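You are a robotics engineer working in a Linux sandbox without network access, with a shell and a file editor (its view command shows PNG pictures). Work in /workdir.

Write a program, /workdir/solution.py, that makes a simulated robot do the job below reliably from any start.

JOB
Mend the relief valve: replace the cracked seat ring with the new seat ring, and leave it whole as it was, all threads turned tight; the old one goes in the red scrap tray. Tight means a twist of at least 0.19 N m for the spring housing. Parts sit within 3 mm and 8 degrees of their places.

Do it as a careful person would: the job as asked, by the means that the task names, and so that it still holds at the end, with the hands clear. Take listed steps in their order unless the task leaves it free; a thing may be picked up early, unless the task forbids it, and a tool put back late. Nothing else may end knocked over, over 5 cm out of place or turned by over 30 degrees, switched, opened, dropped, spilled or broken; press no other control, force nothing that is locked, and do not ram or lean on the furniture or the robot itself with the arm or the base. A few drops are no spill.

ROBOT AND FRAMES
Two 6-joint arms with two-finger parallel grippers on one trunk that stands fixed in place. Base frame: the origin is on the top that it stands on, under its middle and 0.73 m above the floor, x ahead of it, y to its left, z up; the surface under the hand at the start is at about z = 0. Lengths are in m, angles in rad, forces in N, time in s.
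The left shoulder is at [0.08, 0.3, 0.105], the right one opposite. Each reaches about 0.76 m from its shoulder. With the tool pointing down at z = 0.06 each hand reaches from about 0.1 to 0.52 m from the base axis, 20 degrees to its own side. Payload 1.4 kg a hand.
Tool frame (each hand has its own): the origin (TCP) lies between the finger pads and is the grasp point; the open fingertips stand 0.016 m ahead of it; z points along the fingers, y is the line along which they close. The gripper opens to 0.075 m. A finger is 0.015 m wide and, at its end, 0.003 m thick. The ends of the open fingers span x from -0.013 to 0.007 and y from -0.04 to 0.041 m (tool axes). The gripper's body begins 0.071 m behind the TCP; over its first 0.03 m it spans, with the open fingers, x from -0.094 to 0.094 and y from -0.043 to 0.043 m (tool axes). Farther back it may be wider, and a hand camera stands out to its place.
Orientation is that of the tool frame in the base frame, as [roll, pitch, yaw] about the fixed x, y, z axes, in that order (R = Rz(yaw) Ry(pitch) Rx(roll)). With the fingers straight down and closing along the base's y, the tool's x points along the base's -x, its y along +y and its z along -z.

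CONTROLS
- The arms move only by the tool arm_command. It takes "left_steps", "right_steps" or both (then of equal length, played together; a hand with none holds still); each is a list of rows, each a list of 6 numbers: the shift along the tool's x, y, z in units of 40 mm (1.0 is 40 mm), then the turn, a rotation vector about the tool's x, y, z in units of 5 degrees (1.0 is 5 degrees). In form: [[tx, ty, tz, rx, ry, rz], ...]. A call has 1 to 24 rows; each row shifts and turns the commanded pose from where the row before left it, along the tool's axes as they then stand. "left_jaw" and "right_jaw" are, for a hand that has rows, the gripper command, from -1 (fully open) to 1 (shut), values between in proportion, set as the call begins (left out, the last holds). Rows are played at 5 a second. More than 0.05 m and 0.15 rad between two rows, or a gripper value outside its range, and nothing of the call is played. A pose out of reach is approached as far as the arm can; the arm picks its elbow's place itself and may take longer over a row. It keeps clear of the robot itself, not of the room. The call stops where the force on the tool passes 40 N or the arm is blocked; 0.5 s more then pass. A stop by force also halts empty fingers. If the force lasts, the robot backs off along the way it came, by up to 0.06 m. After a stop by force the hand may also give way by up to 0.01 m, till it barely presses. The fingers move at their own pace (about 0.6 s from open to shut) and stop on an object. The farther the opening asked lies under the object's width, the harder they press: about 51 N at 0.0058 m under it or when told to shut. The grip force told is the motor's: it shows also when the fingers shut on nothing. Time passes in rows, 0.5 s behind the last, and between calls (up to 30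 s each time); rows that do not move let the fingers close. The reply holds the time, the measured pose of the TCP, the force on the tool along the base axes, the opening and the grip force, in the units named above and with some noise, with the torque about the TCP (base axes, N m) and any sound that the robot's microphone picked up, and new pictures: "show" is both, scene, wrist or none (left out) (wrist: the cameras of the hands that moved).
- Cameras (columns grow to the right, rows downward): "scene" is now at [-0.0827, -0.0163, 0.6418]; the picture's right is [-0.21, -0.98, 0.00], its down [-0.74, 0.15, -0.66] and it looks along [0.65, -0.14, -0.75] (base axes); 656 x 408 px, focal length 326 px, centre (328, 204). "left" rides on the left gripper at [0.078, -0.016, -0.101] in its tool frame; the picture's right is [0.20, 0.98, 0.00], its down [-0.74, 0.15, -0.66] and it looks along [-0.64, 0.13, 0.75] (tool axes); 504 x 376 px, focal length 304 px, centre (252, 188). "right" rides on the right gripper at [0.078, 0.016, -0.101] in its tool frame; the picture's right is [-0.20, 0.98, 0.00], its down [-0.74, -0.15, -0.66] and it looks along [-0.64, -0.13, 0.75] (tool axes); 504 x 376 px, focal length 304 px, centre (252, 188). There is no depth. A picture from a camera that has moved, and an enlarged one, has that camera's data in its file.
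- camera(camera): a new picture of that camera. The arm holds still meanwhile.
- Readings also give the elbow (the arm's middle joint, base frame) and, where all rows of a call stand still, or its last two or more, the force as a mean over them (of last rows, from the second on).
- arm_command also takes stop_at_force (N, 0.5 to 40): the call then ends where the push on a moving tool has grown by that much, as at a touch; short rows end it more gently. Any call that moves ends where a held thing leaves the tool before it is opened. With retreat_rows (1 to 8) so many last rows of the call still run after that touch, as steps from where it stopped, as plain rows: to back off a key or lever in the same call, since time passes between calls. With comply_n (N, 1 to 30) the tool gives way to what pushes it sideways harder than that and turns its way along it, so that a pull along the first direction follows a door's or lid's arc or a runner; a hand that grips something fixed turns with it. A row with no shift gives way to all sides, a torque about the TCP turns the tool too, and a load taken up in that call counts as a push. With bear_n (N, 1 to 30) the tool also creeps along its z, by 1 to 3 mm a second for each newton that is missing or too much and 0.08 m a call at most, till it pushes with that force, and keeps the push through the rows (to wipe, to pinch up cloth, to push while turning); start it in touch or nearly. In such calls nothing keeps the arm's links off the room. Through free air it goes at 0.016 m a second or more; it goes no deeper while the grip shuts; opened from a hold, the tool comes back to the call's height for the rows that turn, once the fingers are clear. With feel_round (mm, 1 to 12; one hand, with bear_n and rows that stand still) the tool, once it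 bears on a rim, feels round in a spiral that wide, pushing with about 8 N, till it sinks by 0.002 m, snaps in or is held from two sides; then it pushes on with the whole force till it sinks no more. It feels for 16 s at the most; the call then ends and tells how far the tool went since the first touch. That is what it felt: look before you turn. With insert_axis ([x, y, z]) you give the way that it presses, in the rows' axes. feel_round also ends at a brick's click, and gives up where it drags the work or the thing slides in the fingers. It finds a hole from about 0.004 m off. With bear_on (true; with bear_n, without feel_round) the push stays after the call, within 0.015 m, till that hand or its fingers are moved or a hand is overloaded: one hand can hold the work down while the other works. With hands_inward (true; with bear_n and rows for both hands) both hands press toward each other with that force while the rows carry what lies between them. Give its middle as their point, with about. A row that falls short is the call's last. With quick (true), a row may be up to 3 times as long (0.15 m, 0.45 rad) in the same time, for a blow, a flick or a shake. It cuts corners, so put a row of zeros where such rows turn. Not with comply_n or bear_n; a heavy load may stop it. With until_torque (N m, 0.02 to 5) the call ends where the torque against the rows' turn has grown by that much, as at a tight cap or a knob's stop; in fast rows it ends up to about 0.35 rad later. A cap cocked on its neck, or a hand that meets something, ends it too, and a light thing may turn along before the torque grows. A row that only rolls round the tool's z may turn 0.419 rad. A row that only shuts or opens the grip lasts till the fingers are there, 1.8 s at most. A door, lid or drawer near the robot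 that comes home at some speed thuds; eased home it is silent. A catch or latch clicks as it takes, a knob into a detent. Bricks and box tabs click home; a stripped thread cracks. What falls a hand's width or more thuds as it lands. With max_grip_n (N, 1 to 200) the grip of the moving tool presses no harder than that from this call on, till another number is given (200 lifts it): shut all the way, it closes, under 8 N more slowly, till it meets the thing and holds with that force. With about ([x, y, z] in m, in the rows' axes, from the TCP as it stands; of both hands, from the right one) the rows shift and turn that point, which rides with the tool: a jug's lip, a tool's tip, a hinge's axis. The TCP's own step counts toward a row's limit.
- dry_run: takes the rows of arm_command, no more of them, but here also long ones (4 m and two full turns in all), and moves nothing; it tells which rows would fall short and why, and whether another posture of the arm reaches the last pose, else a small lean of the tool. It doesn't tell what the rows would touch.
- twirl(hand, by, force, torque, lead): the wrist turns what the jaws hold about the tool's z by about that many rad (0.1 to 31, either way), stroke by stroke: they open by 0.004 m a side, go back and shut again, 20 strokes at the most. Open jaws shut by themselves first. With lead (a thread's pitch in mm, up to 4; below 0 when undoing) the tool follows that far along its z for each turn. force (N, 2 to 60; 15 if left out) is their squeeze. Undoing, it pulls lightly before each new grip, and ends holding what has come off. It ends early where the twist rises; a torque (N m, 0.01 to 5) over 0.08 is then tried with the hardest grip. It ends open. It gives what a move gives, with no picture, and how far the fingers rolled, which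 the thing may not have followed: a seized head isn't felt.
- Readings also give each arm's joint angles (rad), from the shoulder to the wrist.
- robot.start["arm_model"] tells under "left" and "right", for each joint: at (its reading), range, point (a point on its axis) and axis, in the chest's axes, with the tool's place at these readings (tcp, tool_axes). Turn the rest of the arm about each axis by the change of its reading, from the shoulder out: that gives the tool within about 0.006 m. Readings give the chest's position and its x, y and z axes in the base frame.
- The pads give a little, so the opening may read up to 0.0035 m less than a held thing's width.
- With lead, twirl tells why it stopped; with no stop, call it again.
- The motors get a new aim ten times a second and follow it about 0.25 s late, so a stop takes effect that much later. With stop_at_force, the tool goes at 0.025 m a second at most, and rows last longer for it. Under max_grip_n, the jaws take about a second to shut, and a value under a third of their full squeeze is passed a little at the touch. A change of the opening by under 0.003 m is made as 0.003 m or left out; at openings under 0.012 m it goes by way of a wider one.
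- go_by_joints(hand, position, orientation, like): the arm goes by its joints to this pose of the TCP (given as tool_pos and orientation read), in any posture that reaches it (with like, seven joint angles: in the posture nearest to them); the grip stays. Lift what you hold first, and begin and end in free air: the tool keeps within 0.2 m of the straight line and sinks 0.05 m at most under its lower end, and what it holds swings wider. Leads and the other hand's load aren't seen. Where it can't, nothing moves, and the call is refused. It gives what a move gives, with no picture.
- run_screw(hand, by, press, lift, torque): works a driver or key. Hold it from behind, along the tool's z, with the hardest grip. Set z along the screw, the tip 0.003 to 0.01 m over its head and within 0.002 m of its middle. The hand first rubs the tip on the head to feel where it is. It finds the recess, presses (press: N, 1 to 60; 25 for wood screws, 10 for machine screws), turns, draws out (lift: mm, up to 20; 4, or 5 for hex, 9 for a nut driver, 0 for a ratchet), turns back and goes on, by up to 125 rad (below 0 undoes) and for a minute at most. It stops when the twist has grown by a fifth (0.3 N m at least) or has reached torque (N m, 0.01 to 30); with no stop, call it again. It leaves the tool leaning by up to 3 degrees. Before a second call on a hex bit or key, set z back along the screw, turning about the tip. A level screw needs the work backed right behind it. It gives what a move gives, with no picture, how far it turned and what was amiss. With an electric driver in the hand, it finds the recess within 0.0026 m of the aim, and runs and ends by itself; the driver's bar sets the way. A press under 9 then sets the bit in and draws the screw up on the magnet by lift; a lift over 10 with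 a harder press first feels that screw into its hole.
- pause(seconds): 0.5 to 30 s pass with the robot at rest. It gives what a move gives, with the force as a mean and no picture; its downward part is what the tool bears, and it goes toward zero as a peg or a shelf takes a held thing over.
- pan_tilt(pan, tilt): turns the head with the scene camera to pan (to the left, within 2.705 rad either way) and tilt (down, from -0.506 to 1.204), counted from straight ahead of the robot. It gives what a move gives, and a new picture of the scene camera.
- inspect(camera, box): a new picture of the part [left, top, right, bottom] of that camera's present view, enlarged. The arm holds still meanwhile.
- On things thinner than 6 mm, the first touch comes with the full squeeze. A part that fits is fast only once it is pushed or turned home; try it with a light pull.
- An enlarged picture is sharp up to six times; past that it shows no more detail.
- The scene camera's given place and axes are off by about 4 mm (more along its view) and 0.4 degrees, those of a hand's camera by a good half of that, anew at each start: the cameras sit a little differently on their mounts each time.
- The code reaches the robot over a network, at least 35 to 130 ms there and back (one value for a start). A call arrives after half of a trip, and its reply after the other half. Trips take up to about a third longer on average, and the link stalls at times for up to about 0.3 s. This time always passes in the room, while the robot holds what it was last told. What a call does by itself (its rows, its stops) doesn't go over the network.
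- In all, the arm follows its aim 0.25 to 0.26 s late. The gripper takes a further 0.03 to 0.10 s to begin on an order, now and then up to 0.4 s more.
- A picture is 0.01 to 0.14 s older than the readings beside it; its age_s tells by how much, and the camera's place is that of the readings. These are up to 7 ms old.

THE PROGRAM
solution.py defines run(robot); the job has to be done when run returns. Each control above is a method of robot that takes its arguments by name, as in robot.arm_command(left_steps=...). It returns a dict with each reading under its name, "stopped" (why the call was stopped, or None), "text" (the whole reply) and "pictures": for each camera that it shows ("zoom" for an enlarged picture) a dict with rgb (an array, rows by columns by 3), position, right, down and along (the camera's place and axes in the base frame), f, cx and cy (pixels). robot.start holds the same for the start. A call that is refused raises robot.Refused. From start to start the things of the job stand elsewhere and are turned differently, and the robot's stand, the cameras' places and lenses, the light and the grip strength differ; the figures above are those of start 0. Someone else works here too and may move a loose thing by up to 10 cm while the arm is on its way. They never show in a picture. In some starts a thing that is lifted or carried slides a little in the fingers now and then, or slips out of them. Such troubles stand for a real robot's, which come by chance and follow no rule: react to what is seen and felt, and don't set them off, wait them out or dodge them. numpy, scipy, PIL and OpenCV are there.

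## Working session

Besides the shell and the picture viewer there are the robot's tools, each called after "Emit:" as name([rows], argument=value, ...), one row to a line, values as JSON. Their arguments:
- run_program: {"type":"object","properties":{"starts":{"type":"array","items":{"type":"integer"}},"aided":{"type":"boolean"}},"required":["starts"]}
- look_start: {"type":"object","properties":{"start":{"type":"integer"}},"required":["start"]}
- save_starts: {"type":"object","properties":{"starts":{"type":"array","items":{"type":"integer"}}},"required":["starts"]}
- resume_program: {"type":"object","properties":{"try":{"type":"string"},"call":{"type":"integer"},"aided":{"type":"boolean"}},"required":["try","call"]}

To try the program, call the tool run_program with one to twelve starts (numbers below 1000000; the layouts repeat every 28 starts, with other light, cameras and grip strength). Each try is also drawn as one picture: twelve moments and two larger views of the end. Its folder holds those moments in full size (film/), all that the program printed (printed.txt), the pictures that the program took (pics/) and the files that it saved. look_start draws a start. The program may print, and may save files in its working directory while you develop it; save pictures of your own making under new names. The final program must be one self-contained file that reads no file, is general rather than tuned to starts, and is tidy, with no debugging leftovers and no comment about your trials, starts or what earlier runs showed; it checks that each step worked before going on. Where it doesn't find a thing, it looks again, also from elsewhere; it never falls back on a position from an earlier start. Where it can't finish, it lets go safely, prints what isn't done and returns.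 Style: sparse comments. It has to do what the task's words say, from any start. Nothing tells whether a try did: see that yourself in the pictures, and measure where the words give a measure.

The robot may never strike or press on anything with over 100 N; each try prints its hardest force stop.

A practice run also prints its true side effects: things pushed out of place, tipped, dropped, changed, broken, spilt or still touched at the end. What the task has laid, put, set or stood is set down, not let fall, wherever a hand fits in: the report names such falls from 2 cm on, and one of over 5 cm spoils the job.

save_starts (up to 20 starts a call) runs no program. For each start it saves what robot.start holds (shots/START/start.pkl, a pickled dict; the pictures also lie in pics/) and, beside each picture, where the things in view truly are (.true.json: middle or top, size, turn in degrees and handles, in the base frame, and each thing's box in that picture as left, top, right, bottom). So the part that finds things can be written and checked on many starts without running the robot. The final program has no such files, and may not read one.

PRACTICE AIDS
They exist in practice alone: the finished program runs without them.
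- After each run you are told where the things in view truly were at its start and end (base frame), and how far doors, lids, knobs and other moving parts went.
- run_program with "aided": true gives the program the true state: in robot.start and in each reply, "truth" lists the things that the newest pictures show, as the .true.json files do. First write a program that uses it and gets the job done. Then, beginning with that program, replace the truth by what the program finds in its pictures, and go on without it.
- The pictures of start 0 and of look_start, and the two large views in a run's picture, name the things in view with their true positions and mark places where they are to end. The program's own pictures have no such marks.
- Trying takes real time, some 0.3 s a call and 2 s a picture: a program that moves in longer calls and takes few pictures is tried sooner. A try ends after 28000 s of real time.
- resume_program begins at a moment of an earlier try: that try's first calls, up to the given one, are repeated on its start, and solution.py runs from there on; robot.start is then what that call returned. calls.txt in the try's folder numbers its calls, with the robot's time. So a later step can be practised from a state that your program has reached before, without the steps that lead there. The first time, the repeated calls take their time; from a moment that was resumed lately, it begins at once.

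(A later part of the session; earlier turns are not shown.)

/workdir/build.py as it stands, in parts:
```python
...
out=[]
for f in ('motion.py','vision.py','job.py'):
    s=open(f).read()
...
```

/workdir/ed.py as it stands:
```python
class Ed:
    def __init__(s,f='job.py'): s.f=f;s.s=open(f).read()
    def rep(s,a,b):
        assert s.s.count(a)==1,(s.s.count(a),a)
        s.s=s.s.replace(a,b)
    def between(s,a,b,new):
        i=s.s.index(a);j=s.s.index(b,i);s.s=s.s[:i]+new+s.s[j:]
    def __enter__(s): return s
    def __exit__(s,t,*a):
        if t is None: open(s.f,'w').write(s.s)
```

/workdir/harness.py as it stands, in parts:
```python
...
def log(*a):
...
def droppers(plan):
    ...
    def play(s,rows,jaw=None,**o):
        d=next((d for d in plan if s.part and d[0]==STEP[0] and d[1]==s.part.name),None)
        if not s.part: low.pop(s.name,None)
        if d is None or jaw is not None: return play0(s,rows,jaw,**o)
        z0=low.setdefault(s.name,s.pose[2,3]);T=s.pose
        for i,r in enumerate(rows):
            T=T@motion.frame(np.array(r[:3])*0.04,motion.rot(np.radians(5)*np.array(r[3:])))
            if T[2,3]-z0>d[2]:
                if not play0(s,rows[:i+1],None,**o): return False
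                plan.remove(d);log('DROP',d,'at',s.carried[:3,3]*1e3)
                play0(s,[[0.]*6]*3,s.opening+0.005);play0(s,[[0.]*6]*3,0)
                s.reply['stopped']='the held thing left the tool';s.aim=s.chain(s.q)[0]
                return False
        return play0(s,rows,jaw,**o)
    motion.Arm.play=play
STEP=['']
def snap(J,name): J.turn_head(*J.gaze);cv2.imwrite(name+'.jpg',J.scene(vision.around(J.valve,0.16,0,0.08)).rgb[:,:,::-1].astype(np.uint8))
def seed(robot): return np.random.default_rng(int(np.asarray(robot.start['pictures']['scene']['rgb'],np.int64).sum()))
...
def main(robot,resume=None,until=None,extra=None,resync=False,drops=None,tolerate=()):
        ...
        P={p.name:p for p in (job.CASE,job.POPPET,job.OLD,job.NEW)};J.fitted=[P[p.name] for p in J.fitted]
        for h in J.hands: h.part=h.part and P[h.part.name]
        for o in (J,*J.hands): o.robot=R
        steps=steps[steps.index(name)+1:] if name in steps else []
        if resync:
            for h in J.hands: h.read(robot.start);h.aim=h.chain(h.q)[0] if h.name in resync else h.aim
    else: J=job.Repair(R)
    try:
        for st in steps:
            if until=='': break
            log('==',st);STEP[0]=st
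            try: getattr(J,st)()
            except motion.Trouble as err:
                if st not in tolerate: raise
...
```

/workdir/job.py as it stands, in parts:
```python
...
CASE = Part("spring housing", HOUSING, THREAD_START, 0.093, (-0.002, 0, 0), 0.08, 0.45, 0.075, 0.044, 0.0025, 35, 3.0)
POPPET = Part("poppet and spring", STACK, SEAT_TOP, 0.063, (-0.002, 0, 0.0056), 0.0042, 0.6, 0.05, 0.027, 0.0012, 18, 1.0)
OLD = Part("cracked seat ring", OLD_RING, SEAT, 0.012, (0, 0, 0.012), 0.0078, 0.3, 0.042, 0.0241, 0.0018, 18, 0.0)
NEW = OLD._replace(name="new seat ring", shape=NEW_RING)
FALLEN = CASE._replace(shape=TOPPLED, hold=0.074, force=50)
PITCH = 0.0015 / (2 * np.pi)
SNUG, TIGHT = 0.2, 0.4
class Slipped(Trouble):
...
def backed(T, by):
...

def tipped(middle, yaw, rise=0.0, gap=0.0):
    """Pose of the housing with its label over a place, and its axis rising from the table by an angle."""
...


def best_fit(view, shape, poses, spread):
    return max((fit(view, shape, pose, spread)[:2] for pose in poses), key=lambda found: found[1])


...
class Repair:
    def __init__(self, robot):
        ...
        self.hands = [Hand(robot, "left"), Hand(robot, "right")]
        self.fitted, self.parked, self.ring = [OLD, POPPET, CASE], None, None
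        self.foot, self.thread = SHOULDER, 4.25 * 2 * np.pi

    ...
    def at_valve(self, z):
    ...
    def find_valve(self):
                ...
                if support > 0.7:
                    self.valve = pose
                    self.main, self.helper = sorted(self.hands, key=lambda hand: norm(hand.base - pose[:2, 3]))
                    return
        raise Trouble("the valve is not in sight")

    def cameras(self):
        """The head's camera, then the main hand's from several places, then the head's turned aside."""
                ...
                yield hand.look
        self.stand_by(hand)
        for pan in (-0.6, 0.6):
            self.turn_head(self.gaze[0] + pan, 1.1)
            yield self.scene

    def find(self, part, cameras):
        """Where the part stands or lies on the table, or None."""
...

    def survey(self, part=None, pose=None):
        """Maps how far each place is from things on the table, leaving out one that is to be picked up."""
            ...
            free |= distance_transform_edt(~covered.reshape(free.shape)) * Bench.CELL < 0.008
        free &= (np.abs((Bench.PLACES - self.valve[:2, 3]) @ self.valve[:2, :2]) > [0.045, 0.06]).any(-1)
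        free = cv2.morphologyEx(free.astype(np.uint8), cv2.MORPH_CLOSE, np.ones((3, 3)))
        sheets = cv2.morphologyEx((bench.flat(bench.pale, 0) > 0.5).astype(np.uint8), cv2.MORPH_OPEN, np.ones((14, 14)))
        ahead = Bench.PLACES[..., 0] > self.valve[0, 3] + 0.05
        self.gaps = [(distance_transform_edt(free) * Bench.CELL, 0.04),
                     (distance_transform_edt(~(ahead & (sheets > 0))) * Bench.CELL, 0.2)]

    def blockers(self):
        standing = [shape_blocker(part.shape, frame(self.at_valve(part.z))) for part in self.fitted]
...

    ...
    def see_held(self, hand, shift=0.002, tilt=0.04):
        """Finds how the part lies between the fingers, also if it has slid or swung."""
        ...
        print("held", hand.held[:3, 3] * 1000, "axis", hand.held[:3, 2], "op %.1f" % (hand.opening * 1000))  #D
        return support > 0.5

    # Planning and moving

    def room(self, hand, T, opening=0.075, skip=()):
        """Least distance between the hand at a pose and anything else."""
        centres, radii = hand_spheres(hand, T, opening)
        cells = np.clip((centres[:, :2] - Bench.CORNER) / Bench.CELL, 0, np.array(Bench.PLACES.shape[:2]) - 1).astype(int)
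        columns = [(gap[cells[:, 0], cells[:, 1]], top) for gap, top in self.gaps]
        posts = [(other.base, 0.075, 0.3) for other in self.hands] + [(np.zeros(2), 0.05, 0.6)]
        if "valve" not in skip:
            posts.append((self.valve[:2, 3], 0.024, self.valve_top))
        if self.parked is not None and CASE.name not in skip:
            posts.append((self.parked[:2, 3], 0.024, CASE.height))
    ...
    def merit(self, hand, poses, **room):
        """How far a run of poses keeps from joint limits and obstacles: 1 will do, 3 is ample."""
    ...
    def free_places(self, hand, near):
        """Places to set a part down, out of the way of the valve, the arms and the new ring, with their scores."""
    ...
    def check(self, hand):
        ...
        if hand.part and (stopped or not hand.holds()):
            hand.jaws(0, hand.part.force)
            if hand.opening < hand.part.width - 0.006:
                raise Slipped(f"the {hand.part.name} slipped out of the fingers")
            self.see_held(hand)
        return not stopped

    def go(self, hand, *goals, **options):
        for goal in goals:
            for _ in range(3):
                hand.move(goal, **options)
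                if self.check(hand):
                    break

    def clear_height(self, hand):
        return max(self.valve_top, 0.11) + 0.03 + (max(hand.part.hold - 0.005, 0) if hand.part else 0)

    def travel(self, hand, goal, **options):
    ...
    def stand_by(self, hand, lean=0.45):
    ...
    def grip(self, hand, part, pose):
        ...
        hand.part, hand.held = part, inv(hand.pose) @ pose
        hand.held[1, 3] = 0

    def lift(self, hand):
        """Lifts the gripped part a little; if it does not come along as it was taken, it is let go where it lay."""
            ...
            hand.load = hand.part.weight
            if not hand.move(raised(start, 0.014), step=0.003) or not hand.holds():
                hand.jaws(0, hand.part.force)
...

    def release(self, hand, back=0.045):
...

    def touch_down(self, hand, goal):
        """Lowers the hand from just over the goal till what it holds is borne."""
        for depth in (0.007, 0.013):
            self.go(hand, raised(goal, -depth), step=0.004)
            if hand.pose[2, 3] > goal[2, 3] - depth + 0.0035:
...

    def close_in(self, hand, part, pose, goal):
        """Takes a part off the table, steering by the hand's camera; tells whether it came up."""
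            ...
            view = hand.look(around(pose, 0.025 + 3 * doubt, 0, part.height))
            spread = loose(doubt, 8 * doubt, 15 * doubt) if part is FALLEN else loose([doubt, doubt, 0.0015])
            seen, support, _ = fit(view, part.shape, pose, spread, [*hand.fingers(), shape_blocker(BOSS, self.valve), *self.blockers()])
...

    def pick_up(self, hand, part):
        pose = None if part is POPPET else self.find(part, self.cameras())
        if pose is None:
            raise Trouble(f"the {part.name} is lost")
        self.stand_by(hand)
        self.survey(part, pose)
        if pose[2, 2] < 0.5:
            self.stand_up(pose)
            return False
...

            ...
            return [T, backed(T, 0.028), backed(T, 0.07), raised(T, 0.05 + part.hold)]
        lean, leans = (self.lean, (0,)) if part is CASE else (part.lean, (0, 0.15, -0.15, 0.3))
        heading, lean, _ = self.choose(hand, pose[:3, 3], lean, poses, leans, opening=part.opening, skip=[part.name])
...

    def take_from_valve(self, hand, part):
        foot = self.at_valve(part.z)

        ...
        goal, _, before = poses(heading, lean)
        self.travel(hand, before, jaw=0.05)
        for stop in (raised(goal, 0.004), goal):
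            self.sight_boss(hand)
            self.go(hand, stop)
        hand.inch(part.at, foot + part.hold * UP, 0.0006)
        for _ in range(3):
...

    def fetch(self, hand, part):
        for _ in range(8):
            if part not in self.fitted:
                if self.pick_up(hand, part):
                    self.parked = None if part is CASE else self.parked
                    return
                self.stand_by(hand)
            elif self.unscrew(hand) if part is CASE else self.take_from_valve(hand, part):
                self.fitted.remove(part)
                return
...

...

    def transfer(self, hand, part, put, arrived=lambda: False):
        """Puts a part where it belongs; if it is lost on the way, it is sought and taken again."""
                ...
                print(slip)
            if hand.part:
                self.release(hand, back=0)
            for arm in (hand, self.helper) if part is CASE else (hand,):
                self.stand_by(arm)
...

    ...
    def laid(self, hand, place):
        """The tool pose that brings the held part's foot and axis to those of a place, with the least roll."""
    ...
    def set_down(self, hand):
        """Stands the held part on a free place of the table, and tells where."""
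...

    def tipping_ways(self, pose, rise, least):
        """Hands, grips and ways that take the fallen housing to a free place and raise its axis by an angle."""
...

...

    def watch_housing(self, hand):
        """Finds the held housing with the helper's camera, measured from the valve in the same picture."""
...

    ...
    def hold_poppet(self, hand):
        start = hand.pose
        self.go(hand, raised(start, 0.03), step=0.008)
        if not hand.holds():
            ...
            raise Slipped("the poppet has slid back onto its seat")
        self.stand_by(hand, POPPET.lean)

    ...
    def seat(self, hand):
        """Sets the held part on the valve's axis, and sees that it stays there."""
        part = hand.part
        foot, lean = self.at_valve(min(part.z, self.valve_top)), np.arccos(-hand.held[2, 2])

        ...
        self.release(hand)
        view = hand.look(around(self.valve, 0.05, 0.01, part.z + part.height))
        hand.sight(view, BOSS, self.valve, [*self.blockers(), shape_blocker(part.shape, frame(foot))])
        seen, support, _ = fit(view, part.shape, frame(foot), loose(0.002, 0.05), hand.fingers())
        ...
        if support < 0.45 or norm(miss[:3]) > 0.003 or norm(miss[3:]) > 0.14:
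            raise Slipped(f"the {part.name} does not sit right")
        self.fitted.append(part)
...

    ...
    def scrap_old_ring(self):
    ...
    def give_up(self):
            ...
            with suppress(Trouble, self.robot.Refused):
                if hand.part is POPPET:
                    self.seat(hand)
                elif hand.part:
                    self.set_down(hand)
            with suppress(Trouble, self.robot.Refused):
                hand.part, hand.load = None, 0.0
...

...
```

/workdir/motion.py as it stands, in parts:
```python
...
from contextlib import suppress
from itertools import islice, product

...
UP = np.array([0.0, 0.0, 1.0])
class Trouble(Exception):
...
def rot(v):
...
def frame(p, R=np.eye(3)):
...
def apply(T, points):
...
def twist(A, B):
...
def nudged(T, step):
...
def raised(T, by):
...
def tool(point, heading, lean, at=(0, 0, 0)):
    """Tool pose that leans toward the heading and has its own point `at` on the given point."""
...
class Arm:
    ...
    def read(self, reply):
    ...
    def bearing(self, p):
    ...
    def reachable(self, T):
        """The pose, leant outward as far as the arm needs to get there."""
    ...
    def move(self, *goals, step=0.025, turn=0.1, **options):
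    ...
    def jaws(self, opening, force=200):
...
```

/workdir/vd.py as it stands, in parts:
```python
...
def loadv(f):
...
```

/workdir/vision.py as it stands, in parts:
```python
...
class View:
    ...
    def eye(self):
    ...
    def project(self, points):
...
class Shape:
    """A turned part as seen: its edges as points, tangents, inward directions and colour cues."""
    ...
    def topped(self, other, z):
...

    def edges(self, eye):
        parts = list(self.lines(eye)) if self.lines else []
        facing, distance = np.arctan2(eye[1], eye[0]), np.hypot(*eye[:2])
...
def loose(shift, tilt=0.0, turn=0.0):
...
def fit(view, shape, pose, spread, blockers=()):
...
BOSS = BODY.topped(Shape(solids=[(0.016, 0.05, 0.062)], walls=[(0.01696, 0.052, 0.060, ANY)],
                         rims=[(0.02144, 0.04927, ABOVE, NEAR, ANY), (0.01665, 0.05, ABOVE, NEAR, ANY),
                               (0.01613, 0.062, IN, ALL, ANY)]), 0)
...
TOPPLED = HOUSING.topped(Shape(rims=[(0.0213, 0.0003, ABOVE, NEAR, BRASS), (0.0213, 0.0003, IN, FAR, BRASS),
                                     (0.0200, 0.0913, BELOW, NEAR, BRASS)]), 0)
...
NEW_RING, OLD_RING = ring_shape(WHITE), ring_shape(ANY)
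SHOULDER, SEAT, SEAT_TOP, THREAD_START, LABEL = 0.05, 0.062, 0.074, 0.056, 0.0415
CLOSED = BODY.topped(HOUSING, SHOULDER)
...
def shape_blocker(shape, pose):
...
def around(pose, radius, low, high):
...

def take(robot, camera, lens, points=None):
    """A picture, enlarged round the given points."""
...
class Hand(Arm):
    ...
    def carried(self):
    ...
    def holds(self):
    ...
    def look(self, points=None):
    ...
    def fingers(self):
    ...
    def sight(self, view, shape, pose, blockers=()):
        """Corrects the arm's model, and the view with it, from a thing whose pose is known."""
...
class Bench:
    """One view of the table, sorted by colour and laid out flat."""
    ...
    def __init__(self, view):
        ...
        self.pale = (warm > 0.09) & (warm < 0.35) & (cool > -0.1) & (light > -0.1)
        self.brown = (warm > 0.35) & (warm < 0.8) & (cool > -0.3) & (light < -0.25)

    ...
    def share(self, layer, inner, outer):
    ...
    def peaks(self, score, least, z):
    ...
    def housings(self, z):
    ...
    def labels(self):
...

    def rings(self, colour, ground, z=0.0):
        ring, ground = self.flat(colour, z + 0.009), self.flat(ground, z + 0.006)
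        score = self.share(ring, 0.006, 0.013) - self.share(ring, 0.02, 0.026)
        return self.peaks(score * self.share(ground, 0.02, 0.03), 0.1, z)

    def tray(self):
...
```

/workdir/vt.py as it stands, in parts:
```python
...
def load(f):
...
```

View /workdir/tmp/m.png

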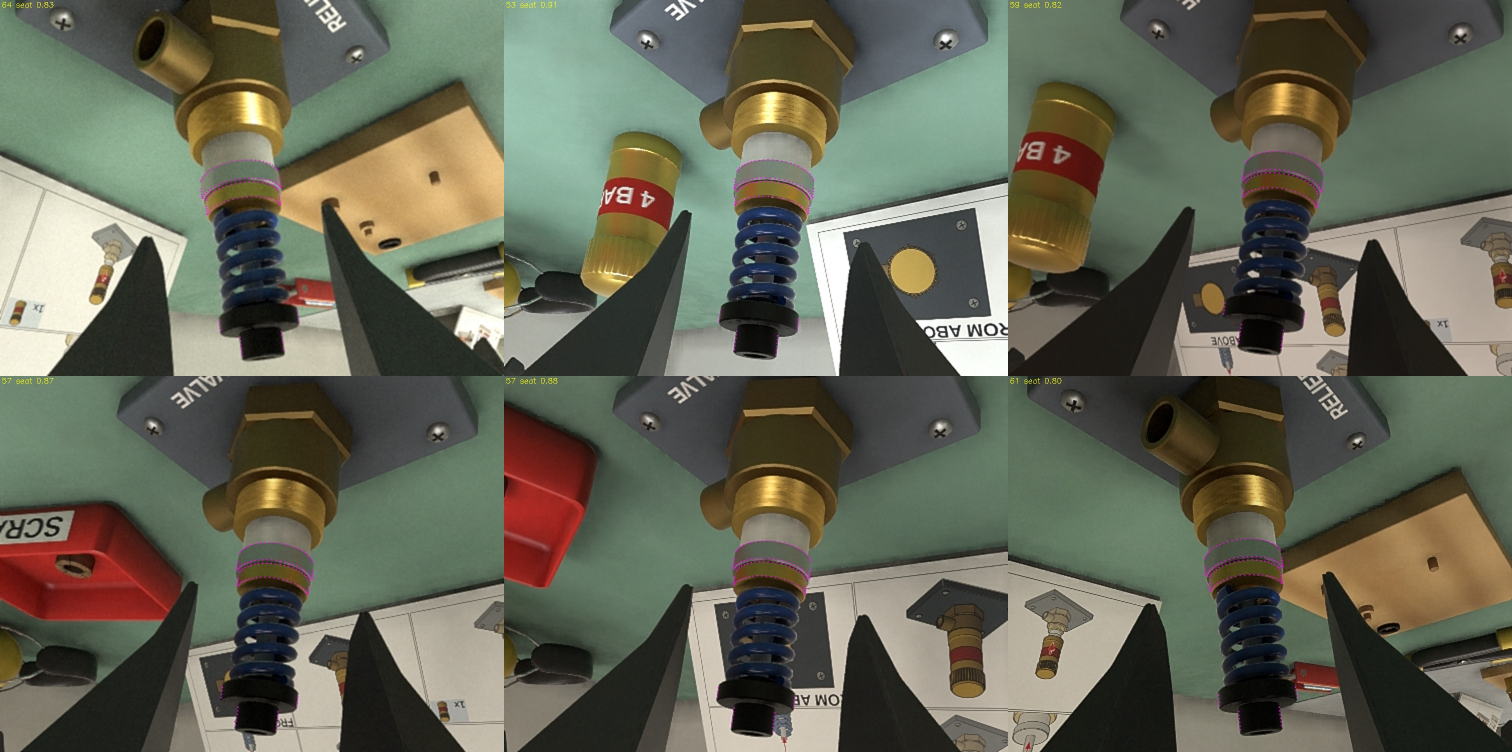

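```bash
cd /workdir && python - <<'E'
from ed import Ed
with Ed('motion.py') as e:
    e.rep("from itertools import islice, product","from itertools import chain, islice, product")
with Ed('vision.py') as e:
    e.rep('''    def edges(self, eye):
        parts =''','''    def either_way(self, height):
        """The shape as seen from the end that is nearer to the eye."""
        def lines(eye):
            flip, lift = (np.ones(3), 0) if eye[2] > height / 2 else (np.array([1, 1, -1]), height * UP)
            points, tangents, inward, cues = self.edges(eye * flip + lift)
            yield points * flip + lift, tangents * flip, inward * flip, cues
        return Shape(self.solids, lines=lines)

    def edges(self, eye):
        parts =''')
    e.rep("SHOULDER, SEAT, SEAT_TOP, THREAD_START, LABEL = 0.05, 0.062, 0.074, 0.056, 0.0415","PLATE, SHOULDER, SEAT, SEAT_TOP, THREAD_START, LABEL = 0.012, 0.05, 0.062, 0.074, 0.056, 0.0415")
    e.rep('''def take(robot, camera''','''def shows_button(view, stack):
    pixels = np.clip(view.project(around(stack, 0.01, 0.051, 0.053)), 0, view.size - 1).astype(int)
    return np.median(view.rgb[pixels[:, 1], pixels[:, 0]].max(1)) < 0.55 * view.rgb.mean()


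def take(robot, camera''')
    e.rep('''        self.brown = ''','''        self.blue = cool - warm > 0.9
        self.brown = ''')
    e.rep('''    def rings(self, colour, ground, z=0.0):
        ring, ground = self.flat(colour, z + 0.009), self.flat(ground, z + 0.006)
        score = self.share(ring, 0.006, 0.013) - self.share(ring, 0.02, 0.026)
        return self.peaks(score * self.share(ground, 0.02, 0.03), 0.1, z)
''','''    def rings(self, colour, ground, z=0.0, within=True):
        ring, ground = self.flat(colour, z + 0.009), self.flat(ground, z + 0.006)
        score = self.share(ring, 0.006, 0.013) - self.share(ring, 0.02, 0.026)
        return self.peaks(score * self.share(ground, 0.02, 0.03) * within, 0.1, z)

    def springs(self):
        return self.peaks(self.share(self.flat(self.blue, 0.035), 0, 0.014), 0.3, 0.005)
''')
with Ed('job.py') as e:
    e.rep('''FALLEN = CASE._replace(shape=TOPPLED, hold=0.074, force=50)
''','')
    e.between('def tipped(','def best_fit','''def fallen(part):
    if part is CASE:
        return part._replace(shape=TOPPLED, hold=0.074, force=50)
    return part._replace(shape=part.shape.either_way(part.height), hold=part.height / 2)


def tipped(part, middle, yaw, rise=0.0, gap=0.0):
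    """Pose of a part with its middle over a place, and its axis rising from the table by an angle."""
    R = rot(yaw * UP) @ rot([0, np.pi / 2 - rise, 0])
    return frame([*(middle[:2] - part.height / 2 * R[:2, 2]), gap + part.width / 2 * np.cos(rise)], R)


''')
    e.rep("self.fitted, self.parked, self.ring = [OLD, POPPET, CASE], None, None","self.fitted, self.parked, self.ring, self.handled = [OLD, POPPET, CASE], None, None, set()")
    e.rep('''                    self.valve = pose
''','''                    self.valve = pose
                    self.plate = (np.abs((Bench.PLACES - pose[:2, 3]) @ pose[:2, :2]) < [0.045, 0.06]).all(-1)
''')
    e.between('    def find(self, part','    def survey','''    def spots(self, bench, part):
        """Where a view suggests that the part stands, and where it may lie on its side."""
        if part is CASE:
            return bench.housings(0), bench.labels()
        if part is POPPET:
            return bench.springs(), ()
        colour, valve = bench.pale if part is NEW else bench.brown, shape_blocker(BOSS.topped(OLD_RING, SEAT), self.valve)
        on_plate, on_table = ([spot for spot in spots if not valve(apply(spot, [0.009 * UP]), bench.view.eye)] for spots in (
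            bench.rings(colour, ~colour, PLATE, self.plate), bench.rings(colour, bench.mat)))
        return (on_plate + on_table, on_table) if part.name in self.handled else (on_table, ())

    def find(self, part, cameras):
        """Where the part stands or lies, or None."""
        for camera in cameras:
            standing, lying = self.spots(Bench(camera()), part)
            for spot in standing:
                view = camera(around(spot, 0.035, 0, part.height))
                pose, support, _ = fit(view, part.shape, spot, loose([0.004, 0.004, 0.001]))
                if support > 0.62 and (part is not POPPET or shows_button(view, pose)):
                    return frame([*pose[:2, 3], spot[2, 3]])
            for spot in lying:
                guesses = [tipped(part, spot[:3, 3], yaw) for yaw in np.arange(12) * np.pi / 6]
                view = camera(around(spot, 0.025 + part.height / 2, 0, part.width))
                pose, support = best_fit(view, fallen(part).shape, guesses, loose(part.width * np.array([0.18, 0.18, 0.11]), 0.1, 0.2))
                if support > 0.68:
                    return pose

''')
    e.rep('''        free &= (np.abs((Bench.PLACES - self.valve[:2, 3]) @ self.valve[:2, :2]) > [0.045, 0.06]).any(-1)
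''','''        free[self.plate] = (bench.flat(bench.brass, PLATE)[self.plate] < 0.5) & (part is not None and pose[2, 3] == PLATE)
''')
    e.rep('''        return support > 0.5

    # Planning''','''        return support

    def see_seated(self, hand, part):
        """How far the part is off its place on the valve; None if it is not there, or not whole."""
        place = frame(self.at_valve(part.z))
        view = hand.look(around(self.valve, 0.05, 0.01, part.z + part.height))
        hand.sight(view, BOSS, self.valve, [*self.blockers(), shape_blocker(part.shape, place)])
        seen, support, _ = fit(view, part.shape, place, loose(0.002, 0.05), hand.fingers())
        print("seated", twist(place, seen) * 1000, part is POPPET and shows_button(view, seen))  #D
        if support > 0.45 and (part is not POPPET or shows_button(view, seen)):
            return twist(place, seen)

    # Planning''')
    e.between('''            hand.jaws(0, hand.part.force)
            if hand.opening < hand.part.width - 0.006:''','    def go(self','''            hand.jaws(0, hand.part.force)
            self.confirm(hand)
        return not stopped

    def confirm(self, hand):
        """Sees that the part is still held. The poppet has to be held by its disc, or it falls from the spring."""
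        part, before = hand.part, hand.held
        if hand.opening > part.width - 0.006:
            support = self.see_held(hand)
            if part is not POPPET or support > 0.65 and hand.holds() and norm(twist(before, hand.held)[:3]) < 0.005:
                return
        hand.held = before
        raise Slipped(f"the {part.name} slipped out of the fingers")

''')
    e.rep('''        hand.held[1, 3] = 0
''','''        hand.held[1, 3] = 0
        self.handled.add(part.name)
''')
    e.rep("hand.move(raised(start, 0.014), step=0.003)","hand.move(hand.reachable(raised(start, 0.014)), step=0.003)")
    e.rep('''    def touch_down(self, hand, goal):
        """Lowers the hand from just over the goal till what it holds is borne."""
        for depth in (0.007, 0.013):
''','''    def touch_down(self, hand, goal, farther=0.0):
        """Lowers the hand from just over the goal till what it holds is borne."""
        for depth in np.arange(0.007, 0.014 + farther, 0.006):
''')
    e.rep("if part is FALLEN else loose(","if pose[2, 2] < 0.5 else loose(")
    e.rep('''        pose = None if part is POPPET else self.find(part, self.cameras())
        if pose is None:
            raise Trouble(f"the {part.name} is lost")
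''','''        pose = self.find(part, self.cameras())
        if pose is None:
            raise Trouble(f"the {part.name} cannot be found")
''')
    e.rep("self.stand_up(pose)","self.stand_up(part, pose)")
    e.rep("(part.lean, (0, 0.15, -0.15, 0.3))","(part.lean, (0, 0.15, -0.15, 0.3, 0.42))")
    e.rep('''        self.travel(hand, before, jaw=0.05)
''','''        self.travel(hand, before, jaw=0.05)
        if part is POPPET and self.see_seated(hand, part) is None:
            self.fitted.remove(part)
            return False
''')
    e.rep('''            if part not in self.fitted:
                if self.pick_up(hand, part):
''','''            if part not in self.fitted:
                self.stand_by(hand)
                if self.pick_up(hand, part):
''')
    e.rep('''                    return
                self.stand_by(hand)
            elif self.unscrew''','''                    return
            elif self.unscrew''')
    e.rep('''    def transfer(self''','''    def put_back(self, hand):
        """Lowers what is left of the poppet's stack in the fingers, onto the rest if that is on the valve."""
        hand.part, miss = POPPET._replace(width=hand.opening), self.at_valve(self.valve_top) - hand.carried[:3, 3]
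        with suppress(Slipped):
            if norm(miss[:2]) < 0.02:
                self.touch_down(hand, nudged(hand.pose, miss * [1, 1, 0]), max(-miss[2], 0))
            else:
                self.set_down(hand)

    def transfer(self''')
    e.rep('''            if hand.part:
                self.release(hand, back=0)
            for arm in''','''            if hand.part is POPPET and hand.opening > 0.015:
                self.put_back(hand)
            if hand.part:
                self.release(hand, back=0)
            for arm in''')
    e.between('    def tipping_ways','    def watch_housing','')
    e.rep('''    def take_from_valve(self''','''    def tipping_ways(self, part, pose, rise, least):
        """Hands, grips and ways that take a fallen part to a free place and raise its axis by an angle."""
        middle, yaw = apply(pose, part.height / 2 * UP), np.arctan2(pose[1, 2], pose[0, 2])
        flat, options = tipped(part, middle, yaw), []
        hands = [hand for hand in self.hands if not hand.part]
        for slant, hand, side in product((0.68, 0.5) if rise else (0.5, 0.25, 0, -0.35, 0.68), hands, (1, -1)):
            goal = pose @ inv(flat) @ tool(apply(flat, part.hold * UP), yaw + np.pi * (side > 0), side * slant, part.at)
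            if self.merit(hand, [goal, backed(goal, 0.035), backed(goal, 0.07)], opening=part.opening) > least:
                for (spot, score), turn in product(self.free_places(hand, middle if rise else self.at_valve(0)), np.arange(-8, 9) / 3):
                    askew = abs(np.arccos(np.cos(yaw + turn - hand.bearing(spot))) - 2.3) + 4 * abs(norm(spot[:2] - hand.base) - 0.33)
                    options.append((0.1 * abs(turn) - 40 * score + (0 if rise else askew), hand, goal, spot, turn))
        for _, hand, goal, spot, turn in sorted(options, key=lambda option: option[0]):
            way = [tipped(part, middle + s * (spot - middle), yaw + s * turn, s * rise, 0.04) for s in np.linspace(0, 1, 9)]
            way.append(tipped(part, spot, yaw + turn, rise))
            ends = np.vstack([apply(place, [[0, 0, 0], [0, 0, part.height]]) for place in way[2:]])
            if (norm(ends[:, :2] - self.valve[:2, 3], axis=1).min() > 0.05
                    and self.merit(hand, way[::-1] @ inv(pose) @ goal, opening=part.opening) > least):
                yield hand, goal, way

    def plan_righting(self, part, pose):
        """A way to stand a fallen part up, or else to lay it so that there is one. A ring tips the last bit itself."""
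        full = np.pi / 2 if part.height > part.width else 1.0
        for least, rise in product((1.2, 0.3, -0.6), (full, 0)):
            for hand, goal, way in islice(self.tipping_ways(part, pose, rise, least), 0, 24, 4):
                if rise or any(self.tipping_ways(part, way[-1], full, 1.2)):
                    print("righting", least, hand.name, "lean", goal[:3, 2], "to", way[-1][:3, 2:].T)  #D
                    return hand, goal, way
        raise Trouble(f"the {part.name} lies where no hand can take it")

    def stand_up(self, part, pose):
        self.parked = None if part is CASE else self.parked
        hand, goal, way = self.plan_righting(fallen(part), pose)
        with suppress(Slipped):
            if self.close_in(hand, fallen(part), pose, goal):
                for T in way[:-1] @ inv(hand.held):
                    self.go(hand, T, step=0.012)
                    self.see_held(hand)
                for gap in (0.02, 0.008):
                    self.go(hand, self.laid(hand, raised(way[-1], gap)), step=0.008)
                    self.see_held(hand)
                self.touch_down(hand, self.laid(hand, way[-1]))
        if hand.part:
            self.release(hand)
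        self.stand_by(hand)

    def take_from_valve(self''')
    e.between('''        start = hand.pose
        self.go(hand, raised(start, 0.03)''','''        self.stand_by(hand, POPPET.lean)''','''        self.go(hand, raised(hand.pose, 0.03), step=0.008)
        self.confirm(hand)
''')
    e.between('''        view = hand.look(around(self.valve, 0.05, 0.01, part.z + part.height))
        hand.sight(view, BOSS, self.valve, [*self.blockers(), shape_blocker(part.shape, frame(foot))])''','''            raise Slipped(f"the {part.name} does not sit right")''','''        miss = self.see_seated(hand, part)
        if miss is None or norm(miss[:3]) > 0.003 or norm(miss[3:]) > 0.14:
''')
E
grep -n "see_held(" job.py | grep -v "^.*  self.see_held" ; grep -n "chain" job.py vision.py; cat > t_b.py <<'E'
from vd import *
from job import *
import re
out=[]
for d in sorted(glob.glob('runs/03[68]*')):
    s=open(d+'/log.txt',errors='ignore').read()
    if '== fit_housing' not in s: continue
    n=re.findall(r'fit(\d+) seat sup',s.split('== fit_poppet')[1].split('== fit_housing')[0])[-1]
    (vp,),_,_,seen,_=pickle.load(open(d+'/ov/%s.pkl'%n,'rb'))
    v=View.__new__(View);v.pose,v.f,v.centre=vp;v.rgb=cv2.resize(cv2.imread(d+'/ov/%s.jpg'%n),None,fx=.5,fy=.5)[:,:,::-1].astype(np.float32);v.size=np.array(v.rgb.shape[1::-1])
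    r=[]
    for dz in (0,-0.015,0.02):
        p=np.clip(v.project(around(raised(seen,dz),0.01,0.051,0.053)),0,v.size-1).astype(int);r.append(np.median(v.rgb[p[:,1],p[:,0]].max(1))/v.rgb.mean())
    out.append(r)
print(np.array(out).T)
J,_=pickle.load(open('runs/041_start2/cp_scrap_old_ring.pkl','rb'))
J.handled={OLD.name};J.plate=(np.abs((Bench.PLACES-J.valve[:2,3])@J.valve[:2,:2])<[0.045,0.06]).all(-1)
for d,part in (('041_start2',OLD),('038_start28',OLD),('040_start9',POPPET)):
    fs=sorted(glob.glob('runs/%s/pics/*_scene.png'%d))
    for f in fs[-6:]:
        a,b=J.spots(Bench(loadv(f)),part);print(f,[(s[:3,3]*1e3).round().tolist() for s in a])
E
python t_b.py
```

```text
154:    def see_held(self, hand, shift=0.002, tilt=0.04):
250:            support = self.see_held(hand)
[[0.2  0.28 0.17 0.16 0.19 0.13 0.2  0.26 0.21 0.16 0.23 0.19 0.17 0.3  0.21 0.35 0.14 0.28 0.19 0.15 0.23 0.2 ]
 [0.49 0.61 0.53 0.51 0.61 0.45 0.61 0.56 0.43 0.45 0.67 0.53 0.48 0.61 0.51 0.49 0.43 0.62 0.51 0.45 0.51 0.62]
 [1.64 1.56 2.37 2.19 2.49 1.66 2.3  2.62 1.85 1.51 1.89 2.28 1.77 1.97 2.32 2.35 1.85 1.6  1.74 1.7  2.48 2.54]]
runs/041_start2/pics/218_scene.png [[536.0, 352.0, 0.0], [454.0, -212.0, 0.0], [568.0, 356.0, 0.0], [148.0, 34.0, 0.0]]
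runs/041_start2/pics/221_scene.png [[446.0, -220.0, 0.0], [534.0, 352.0, 0.0], [568.0, 356.0, 0.0], [154.0, 50.0, 0.0]]
runs/041_start2/pics/224_scene.png [[534.0, 352.0, 0.0], [446.0, -218.0, 0.0], [568.0, 356.0, 0.0], [148.0, 34.0, 0.0]]
runs/041_start2/pics/250_scene.png [[534.0, 352.0, 0.0], [446.0, -220.0, 0.0], [148.0, 34.0, 0.0], [568.0, 354.0, 0.0]]
runs/041_start2/pics/252_scene.png [[534.0, 352.0, 0.0], [446.0, -220.0, 0.0], [148.0, 34.0, 0.0], [568.0, 356.0, 0.0]]
runs/041_start2/pics/255_scene.png [[534.0, 352.0, 0.0], [446.0, -220.0, 0.0], [568.0, 356.0, 0.0], [148.0, 34.0, 0.0]]
runs/038_start28/pics/011_scene.png [[370.0, 2.0, 12.0], [368.0, -46.0, 12.0], [508.0, 446.0, 0.0], [536.0, 360.0, 0.0], [572.0, 466.0, 0.0], [566.0, 358.0, 0.0]]
runs/038_start28/pics/111_scene.png [[292.0, -18.0, 12.0], [358.0, -48.0, 12.0], [298.0, -18.0, 0.0], [526.0, 364.0, 0.0], [512.0, 454.0, 0.0], [564.0, 360.0, 0.0]]
runs/038_start28/pics/131_scene.png [[296.0, -18.0, 12.0], [540.0, 362.0, 0.0], [302.0, -18.0, 0.0], [526.0, 442.0, 0.0], [268.0, 46.0, 0.0]]
runs/038_start28/pics/132_scene.png [[296.0, -18.0, 12.0], [302.0, -18.0, 0.0], [540.0, 362.0, 0.0], [526.0, 442.0, 0.0], [268.0, 46.0, 0.0]]
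runs/038_start28/pics/141_scene.png [[290.0, -18.0, 12.0], [298.0, -20.0, 0.0], [528.0, 360.0, 0.0], [510.0, 450.0, 0.0], [264.0, 42.0, 0.0]]
runs/038_start28/pics/142_scene.png [[290.0, -18.0, 12.0], [360.0, -50.0, 12.0], [296.0, -20.0, 0.0], [528.0, 360.0, 0.0], [510.0, 450.0, 0.0], [264.0, 42.0, 0.0]]
runs/040_start9/pics/211_scene.png []
runs/040_start9/pics/230_scene.png []
runs/040_start9/pics/247_scene.png []
runs/040_start9/pics/268_scene.png []
runs/040_start9/pics/287_scene.png []
runs/040_start9/pics/318_scene.png []
```

```bash
cd /workdir && sed -i 's/from itertools import chain, islice, product/from itertools import islice, product/' motion.py && sed -i 's/max(1)) < 0.55 \* view.rgb.mean()/max(1)) < 0.5 * view.rgb.mean()/' vision.py && cat > t_b.py <<'E'
from vd import *
from job import *
for d in ('040_start9','040_start7','040_start1'):
    f=sorted(glob.glob('runs/%s/pics/*_scene.png'%d))[-1]
    v=loadv(f);b=Bench(v)
    rgb=cv2.GaussianBlur(v.rgb,(0,0),0.8)+6
    green=(rgb[...,1]>1.07*rgb[...,0])&(rgb[...,1]>1.04*rgb[...,2])&(rgb[...,1]>50)
    tone=np.log(rgb/np.median(rgb[green],0));x=tone[...,2]-tone[...,0]
    for th in (0.2,0.35,0.5,0.9):
        sc=b.share(b.flat(x>th,0.035),0,0.014)
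        print(d,th,[((s[:2,3]*1e3).round().tolist()) for s in b.peaks(sc,0.3,0)],sc.max().round(2))
E
python t_b.py
```

```text
040_start9 0.2 [[406.0, 140.0]] 0.96
040_start9 0.35 [[404.0, 140.0]] 0.85
040_start9 0.5 [[402.0, 140.0]] 0.78
040_start9 0.9 [] 0.0
040_start7 0.2 [[386.0, 118.0]] 0.99
040_start7 0.35 [[386.0, 118.0]] 0.91
040_start7 0.5 [[386.0, 118.0]] 0.7
040_start7 0.9 [] 0.0
040_start1 0.2 [[392.0, 202.0]] 0.97
040_start1 0.35 [[392.0, 202.0]] 0.93
040_start1 0.5 [[390.0, 202.0]] 0.85
040_start1 0.9 [] 0.21
```

```bash
cd /workdir && sed -i 's/self.blue = cool - warm > 0.9/self.blue = cool - warm > 0.45/' vision.py && python - <<'E'
from ed import Ed
with Ed('harness.py') as e:
    e.rep("if T[2,3]-z0>d[2]:","if (d[2](np.linalg.norm(T[:2,3]-JJ[0].valve[:2,3]),T[2,3]-z0) if callable(d[2]) else T[2,3]-z0>d[2]):")
    e.rep("play0(s,[[0.]*6]*3,s.opening+0.005);play0(s,[[0.]*6]*3,0)","play0(s,[[0.]*6]*(3 if len(d)<4 else 1),s.opening+0.005);play0(s,[[0.]*6]*3,0)")
    e.rep("STEP=['']\n","STEP=[''];JJ=[]\n")
    e.rep("    try:\n        for st in steps:","    JJ.append(J)\n    try:\n        for st in steps:")
    e.rep("log('DROP',d,","log('DROP',d[:2],")
E
cat > solution.py <<'E'
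import sys; sys.path.insert(0,'/workdir')
import harness,numpy as np
from job import *
def extra(J,R,log):
    J.handled={OLD.name};J.plate=(np.abs((Bench.PLACES-J.valve[:2,3])@J.valve[:2,:2])<[0.045,0.06]).all(-1)
    harness.STEP[0]='x';J.scrap_old_ring()
def run(robot):
    harness.main(robot,resume=('041_start2','scrap_old_ring'),until='',extra=extra)
E
```

```text
(no output)
```

Emit:
resume_program(try="041_start2", call=191)

```text
start 2: the program ran to its end; ended at 348 s after 75 calls; force stops 0; side effects: rf seat old was dropped, not set down; picture: runs/042_start2/film.png
truly, at the start (base frame, m): new seat ring middle [0.237, -0.038, 0.006], turned -57.0 degrees; spring housing middle [0.33, -0.02, 0.097], turned -90.0 degrees; scrap top [0.356, -0.222, 0.004], turned -104.0 degrees; red scrap tray middle [0.356, -0.222, 0.018], turned -104.0 degrees; small parts board middle [0.34, 0.2, 0.015], turned -90.0 degrees; hex key set middle [0.54, 0.4, 0.014], turned -80.0 degrees; spring clamp middle [0.369, 0.5, 0.012], turned -20.0 degrees; ear defenders middle [0.42, -0.51, 0.041], turned -78.0 degrees; relief valve leaflet middle [0.592, -0.131, 0.133], turned -91.0 degrees; air silencer middle [0.35, 0.705, 0.044], turned -90.0 degrees; wheel valve middle [0.261, 0.713, 0.045], turned -98.0 degrees
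truly, at the end (base frame, m): new seat ring middle [0.237, -0.038, 0.006], turned -57.0 degrees; valve poppet middle [0.436, -0.068, 0.011], turned 131.0 degrees; spring plate middle [0.439, -0.054, 0.013], turned 50.0 degrees; valve spring middle [0.434, -0.076, 0.011], turned -13.0 degrees; spring button middle [0.374, -0.14, 0.009], turned 164.0 degrees; spring housing middle [0.156, 0.05, 0.047], turned 18.0 degrees; cracked seat ring middle [0.443, -0.209, 0.013], turned -55.0 degrees; scrap top [0.356, -0.222, 0.004], turned -104.0 degrees; red scrap tray middle [0.356, -0.222, 0.018], turned -104.0 degrees; small parts board middle [0.34, 0.2, 0.015], turned -90.0 degrees; ear defenders middle [0.42, -0.51, 0.041], turned -78.0 degrees; spring clamp middle [0.369, 0.5, 0.012], turned -20.0 degrees; hex key set middle [0.54, 0.4, 0.014], turned -80.0 degrees; relief valve leaflet middle [0.592, -0.131, 0.133], turned -91.0 degrees
motion.Trouble: the cracked seat ring lies where no hand can take it
```

```bash
cd /workdir && grep -av "^  \|offsets" runs/042_start2/log.txt | cut -c1-170 | head -70
```

```text
[196 286]   fit001 find sup 0.40 [11.8  8.2  1.   0.   0.   0. ]
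[197 286]   fit002 find sup 0.38 [5.6 4.6 0.2 0.  0.  0. ]
[198 286]   fit003 find sup 0.40 [7.8 8.8 0.8 0.  0.  0. ]
[199 286]   fit004 find sup 0.29 [ 4.1 -5.1  0.1  0.   0.   0. ]
[200 286]   fit005 find sup 0.63 [  6.7  -2.3   1.8  16.    5.7 473.3]
[200 286]   fit006 find sup 0.69 [  3.   -2.7   0.5   8.3   3.6 467. ]
[202 290] Traceback (most recent call last):
motion.Trouble: the cracked seat ring lies where no hand can take it

[202 290] == give_up
[205 292] choose [ 0.33 -0.02  0.07] swing 0.00 lean 0.61 merit 3.0
[208 297]   fit007 see_held sup 0.85 [-0.3 -0.7 -2.7 12.6  2.4 -0.2]
[208 297] held [ 2.52  0.09 10.46] axis [-0.59 -0.01 -0.81] op 26.9
[209 297]   fit008 sight_boss.s sup 0.87 [-0.3 -0.7  0.3 -0.6 -0.5 -1.5]
[211 298]   fit009 sight_boss.s sup 0.83 [ 0.9  0.6  0.5 -1.3 -0.2  2.7]
[212 298]   fit010 see_held sup 0.82 [-0.1 -0.1  0.   2.3  1.9 -0. ]
[212 298] held [ 2.45  0.05 10.56] axis [-0.59 -0.01 -0.81] op 26.9
[212 298] miss [-1.47  0.08 -1.13]
[214 300]   fit011 sight_boss.s sup 0.87 [ 0.   0.1 -0.   0.4 -0.5  0. ]
[215 300]   fit012 see_held sup 0.83 [-0.1  0.  -0.   0.9  2.  -0. ]
[215 300] held [ 2.54  0.01 10.59] axis [-0.59 -0.   -0.81] op 26.9
[215 300] miss [-0.04 -0.44 -0.59]
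[217 302]   fit013 sight_boss.s sup 0.89 [-0.6 -0.  -1.1  1.6  1.6 -0.6]
[218 302]   fit014 see_held sup 0.81 [-0.1  0.   0.1  2.   1.9 -0. ]
[218 302] held [ 2.57 -0.01 10.54] axis [-0.59 -0.   -0.81] op 26.9
[218 302] down 0 [ 1.57 -2.3   5.36]
[220 307]   fit015 sight_boss.s sup 0.89 [ 0.   0.1  0.1  1.  -1.2 -0.5]
[221 307]   fit016 see_held sup 0.87 [-0.1  0.  -0.1  1.6  0.9 -0. ]
[221 307] held [ 2.66  0.   10.46] axis [-0.59 -0.   -0.8 ] op 26.9
[221 307] down 0.0025 [ 4.21 -6.32  5.36]
[223 309]   fit017 sight_boss.s sup 0.87 [ 1.2  0.6  1.2 -1.4 -2.   2.9]
[224 309]   fit018 see_held sup 0.83 [-0.1  0.  -0.  -0.2  0.5 -0. ]
[224 309] held [ 2.62 -0.03 10.43] axis [-0.59 -0.   -0.8 ] op 26.9
[224 309] miss [-1.49  0.73 -1.05]
[228 311]   fit019 sight_boss.s sup 0.89 [-0.5 -0.4 -0.3  0.2  0.7 -0.7]
[229 311]   fit020 see_held sup 0.87 [-0.1  0.   0.   0.8  0.8 -0. ]
[229 311] held [ 2.66 -0.02 10.4 ] axis [-0.6 -0.  -0.8] op 26.9
[229 311] miss [-0.21  0.27 -0.03]
[231 313]   fit021 sight_boss.s sup 0.88 [-0.7 -0.2 -1.   0.8  2.1 -0.5]
[232 313]   fit022 see_held sup 0.83 [ 0.  -0.1  0.   0.1 -1.5  0. ]
[232 313] held [ 2.56  0.   10.46] axis [-0.59 -0.   -0.8 ] op 26.9
[232 313] down 0 [ 1.53 -1.72  5.38]
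[234 319]   fit023 sight_boss.s sup 0.90 [ 0.6  0.5  0.2  1.  -1.5  0.9]
[235 319]   fit024 see_held sup 0.85 [-0.1  0.1  0.   2.5  1.8 -0. ]
[235 319] held [ 2.67  0.   10.38] axis [-0.6  -0.01 -0.8 ] op 26.9
[235 319] down 0.003 [ 4.99 -6.    5.51]
[237 320]   fit025 sight_boss.s sup 0.88 [-1.  -1.4  0.9 -2.1 -1.  -3.3]
[238 320]   fit026 see_held sup 0.84 [-0.  -0.  -0.  -0.3  0.1 -0. ]
[238 320] held [ 2.65 -0.02 10.41] axis [-0.6 -0.  -0.8] op 26.9
[238 320] miss [-0.27  1.16 -1.44]
[241 322]   fit027 sight_boss.s sup 0.89 [-0.2 -0.2  0.4 -1.8  0.8  0.5]
[242 322]   fit028 see_held sup 0.86 [-0.  -0.  -0.   0.3  0.2 -0. ]
[242 322] held [ 2.61 -0.01 10.48] axis [-0.6 -0.  -0.8] op 26.9
[242 322] miss [-0.15 -0.27 -0.95]
[244 324]   fit029 sight_boss.s sup 0.87 [-0.2  0.6 -1.4  2.3  1.7  0.2]
[245 324]   fit030 see_held sup 0.86 [-0.  -0.   0.   2.9  0.8 -0. ]
[245 324] held [ 2.59 -0.03 10.53] axis [-0.6  -0.01 -0.8 ] op 26.9
[245 324] down 0 [ 1.71 -2.59  5.38]
[247 330]   fit031 sight_boss.s sup 0.89 [ 0.8  0.7  0.1  1.1 -1.5  1.1]
[248 330]   fit032 see_held sup 0.90 [-0.2  0.2  0.   3.5  2.  -0. ]
[248 330] held [ 2.8  -0.03 10.33] axis [-0.6  -0.01 -0.8 ] op 26.9
[248 330] down 0.0035 [ 4.47 -6.71  5.46]
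[250 331]   fit033 sight_boss.s sup 0.82 [ 0.8  0.   0.9 -1.3 -1.3  1.9]
[251 331]   fit034 see_held sup 0.82 [ 0.1 -0.1  0.1 -2.5 -1.9  0. ]
[251 331] held [ 2.68 -0.04 10.42] axis [-0.6  -0.01 -0.8 ] op 26.9
[251 331] miss [-1.9   2.22 -1.37]
[253 332]   fit035 sight_boss.s sup 0.89 [-0.7 -0.5 -0.1 -0.8  1.  -0.7]
[254 332]   fit036 see_held sup 0.86 [-0.1  0.1  0.   0.2 -0.4  0. ]
[254 332] held [ 2.73 -0.01 10.36] axis [-0.6  -0.01 -0.8 ] op 26.9
[254 332] miss [ 0.16 -0.22  0.04]
```

```bash
cd /workdir && python - <<'E'
from ed import Ed
with Ed('job.py') as e:
    e.between('''        self.gaps = [(distance_transform_edt(free)''','''    def blockers''','''        layers = [(free | (bench.flat(bench.mat, z) > 0.5), z + 0.014) for z in (0.012, 0.026)]
        self.gaps = [(distance_transform_edt(layer) * Bench.CELL, top)
                     for layer, top in ((free, 0.012), *layers, (~ahead | (sheets == 0), 0.2))]

''')
    e.rep('''                if hand.part is POPPET:
                    self.seat(hand)
                elif hand.part:
                    self.set_down(hand)
''','''                if hand.part:
                    self.set_down(hand)
''')
    e.rep("foot, lean = self.at_valve(min(part.z, self.valve_top)), np","foot, lean = self.at_valve(part.z), np")
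E
python ov.py 042_start2:5-6
```

```text
(no output)
```

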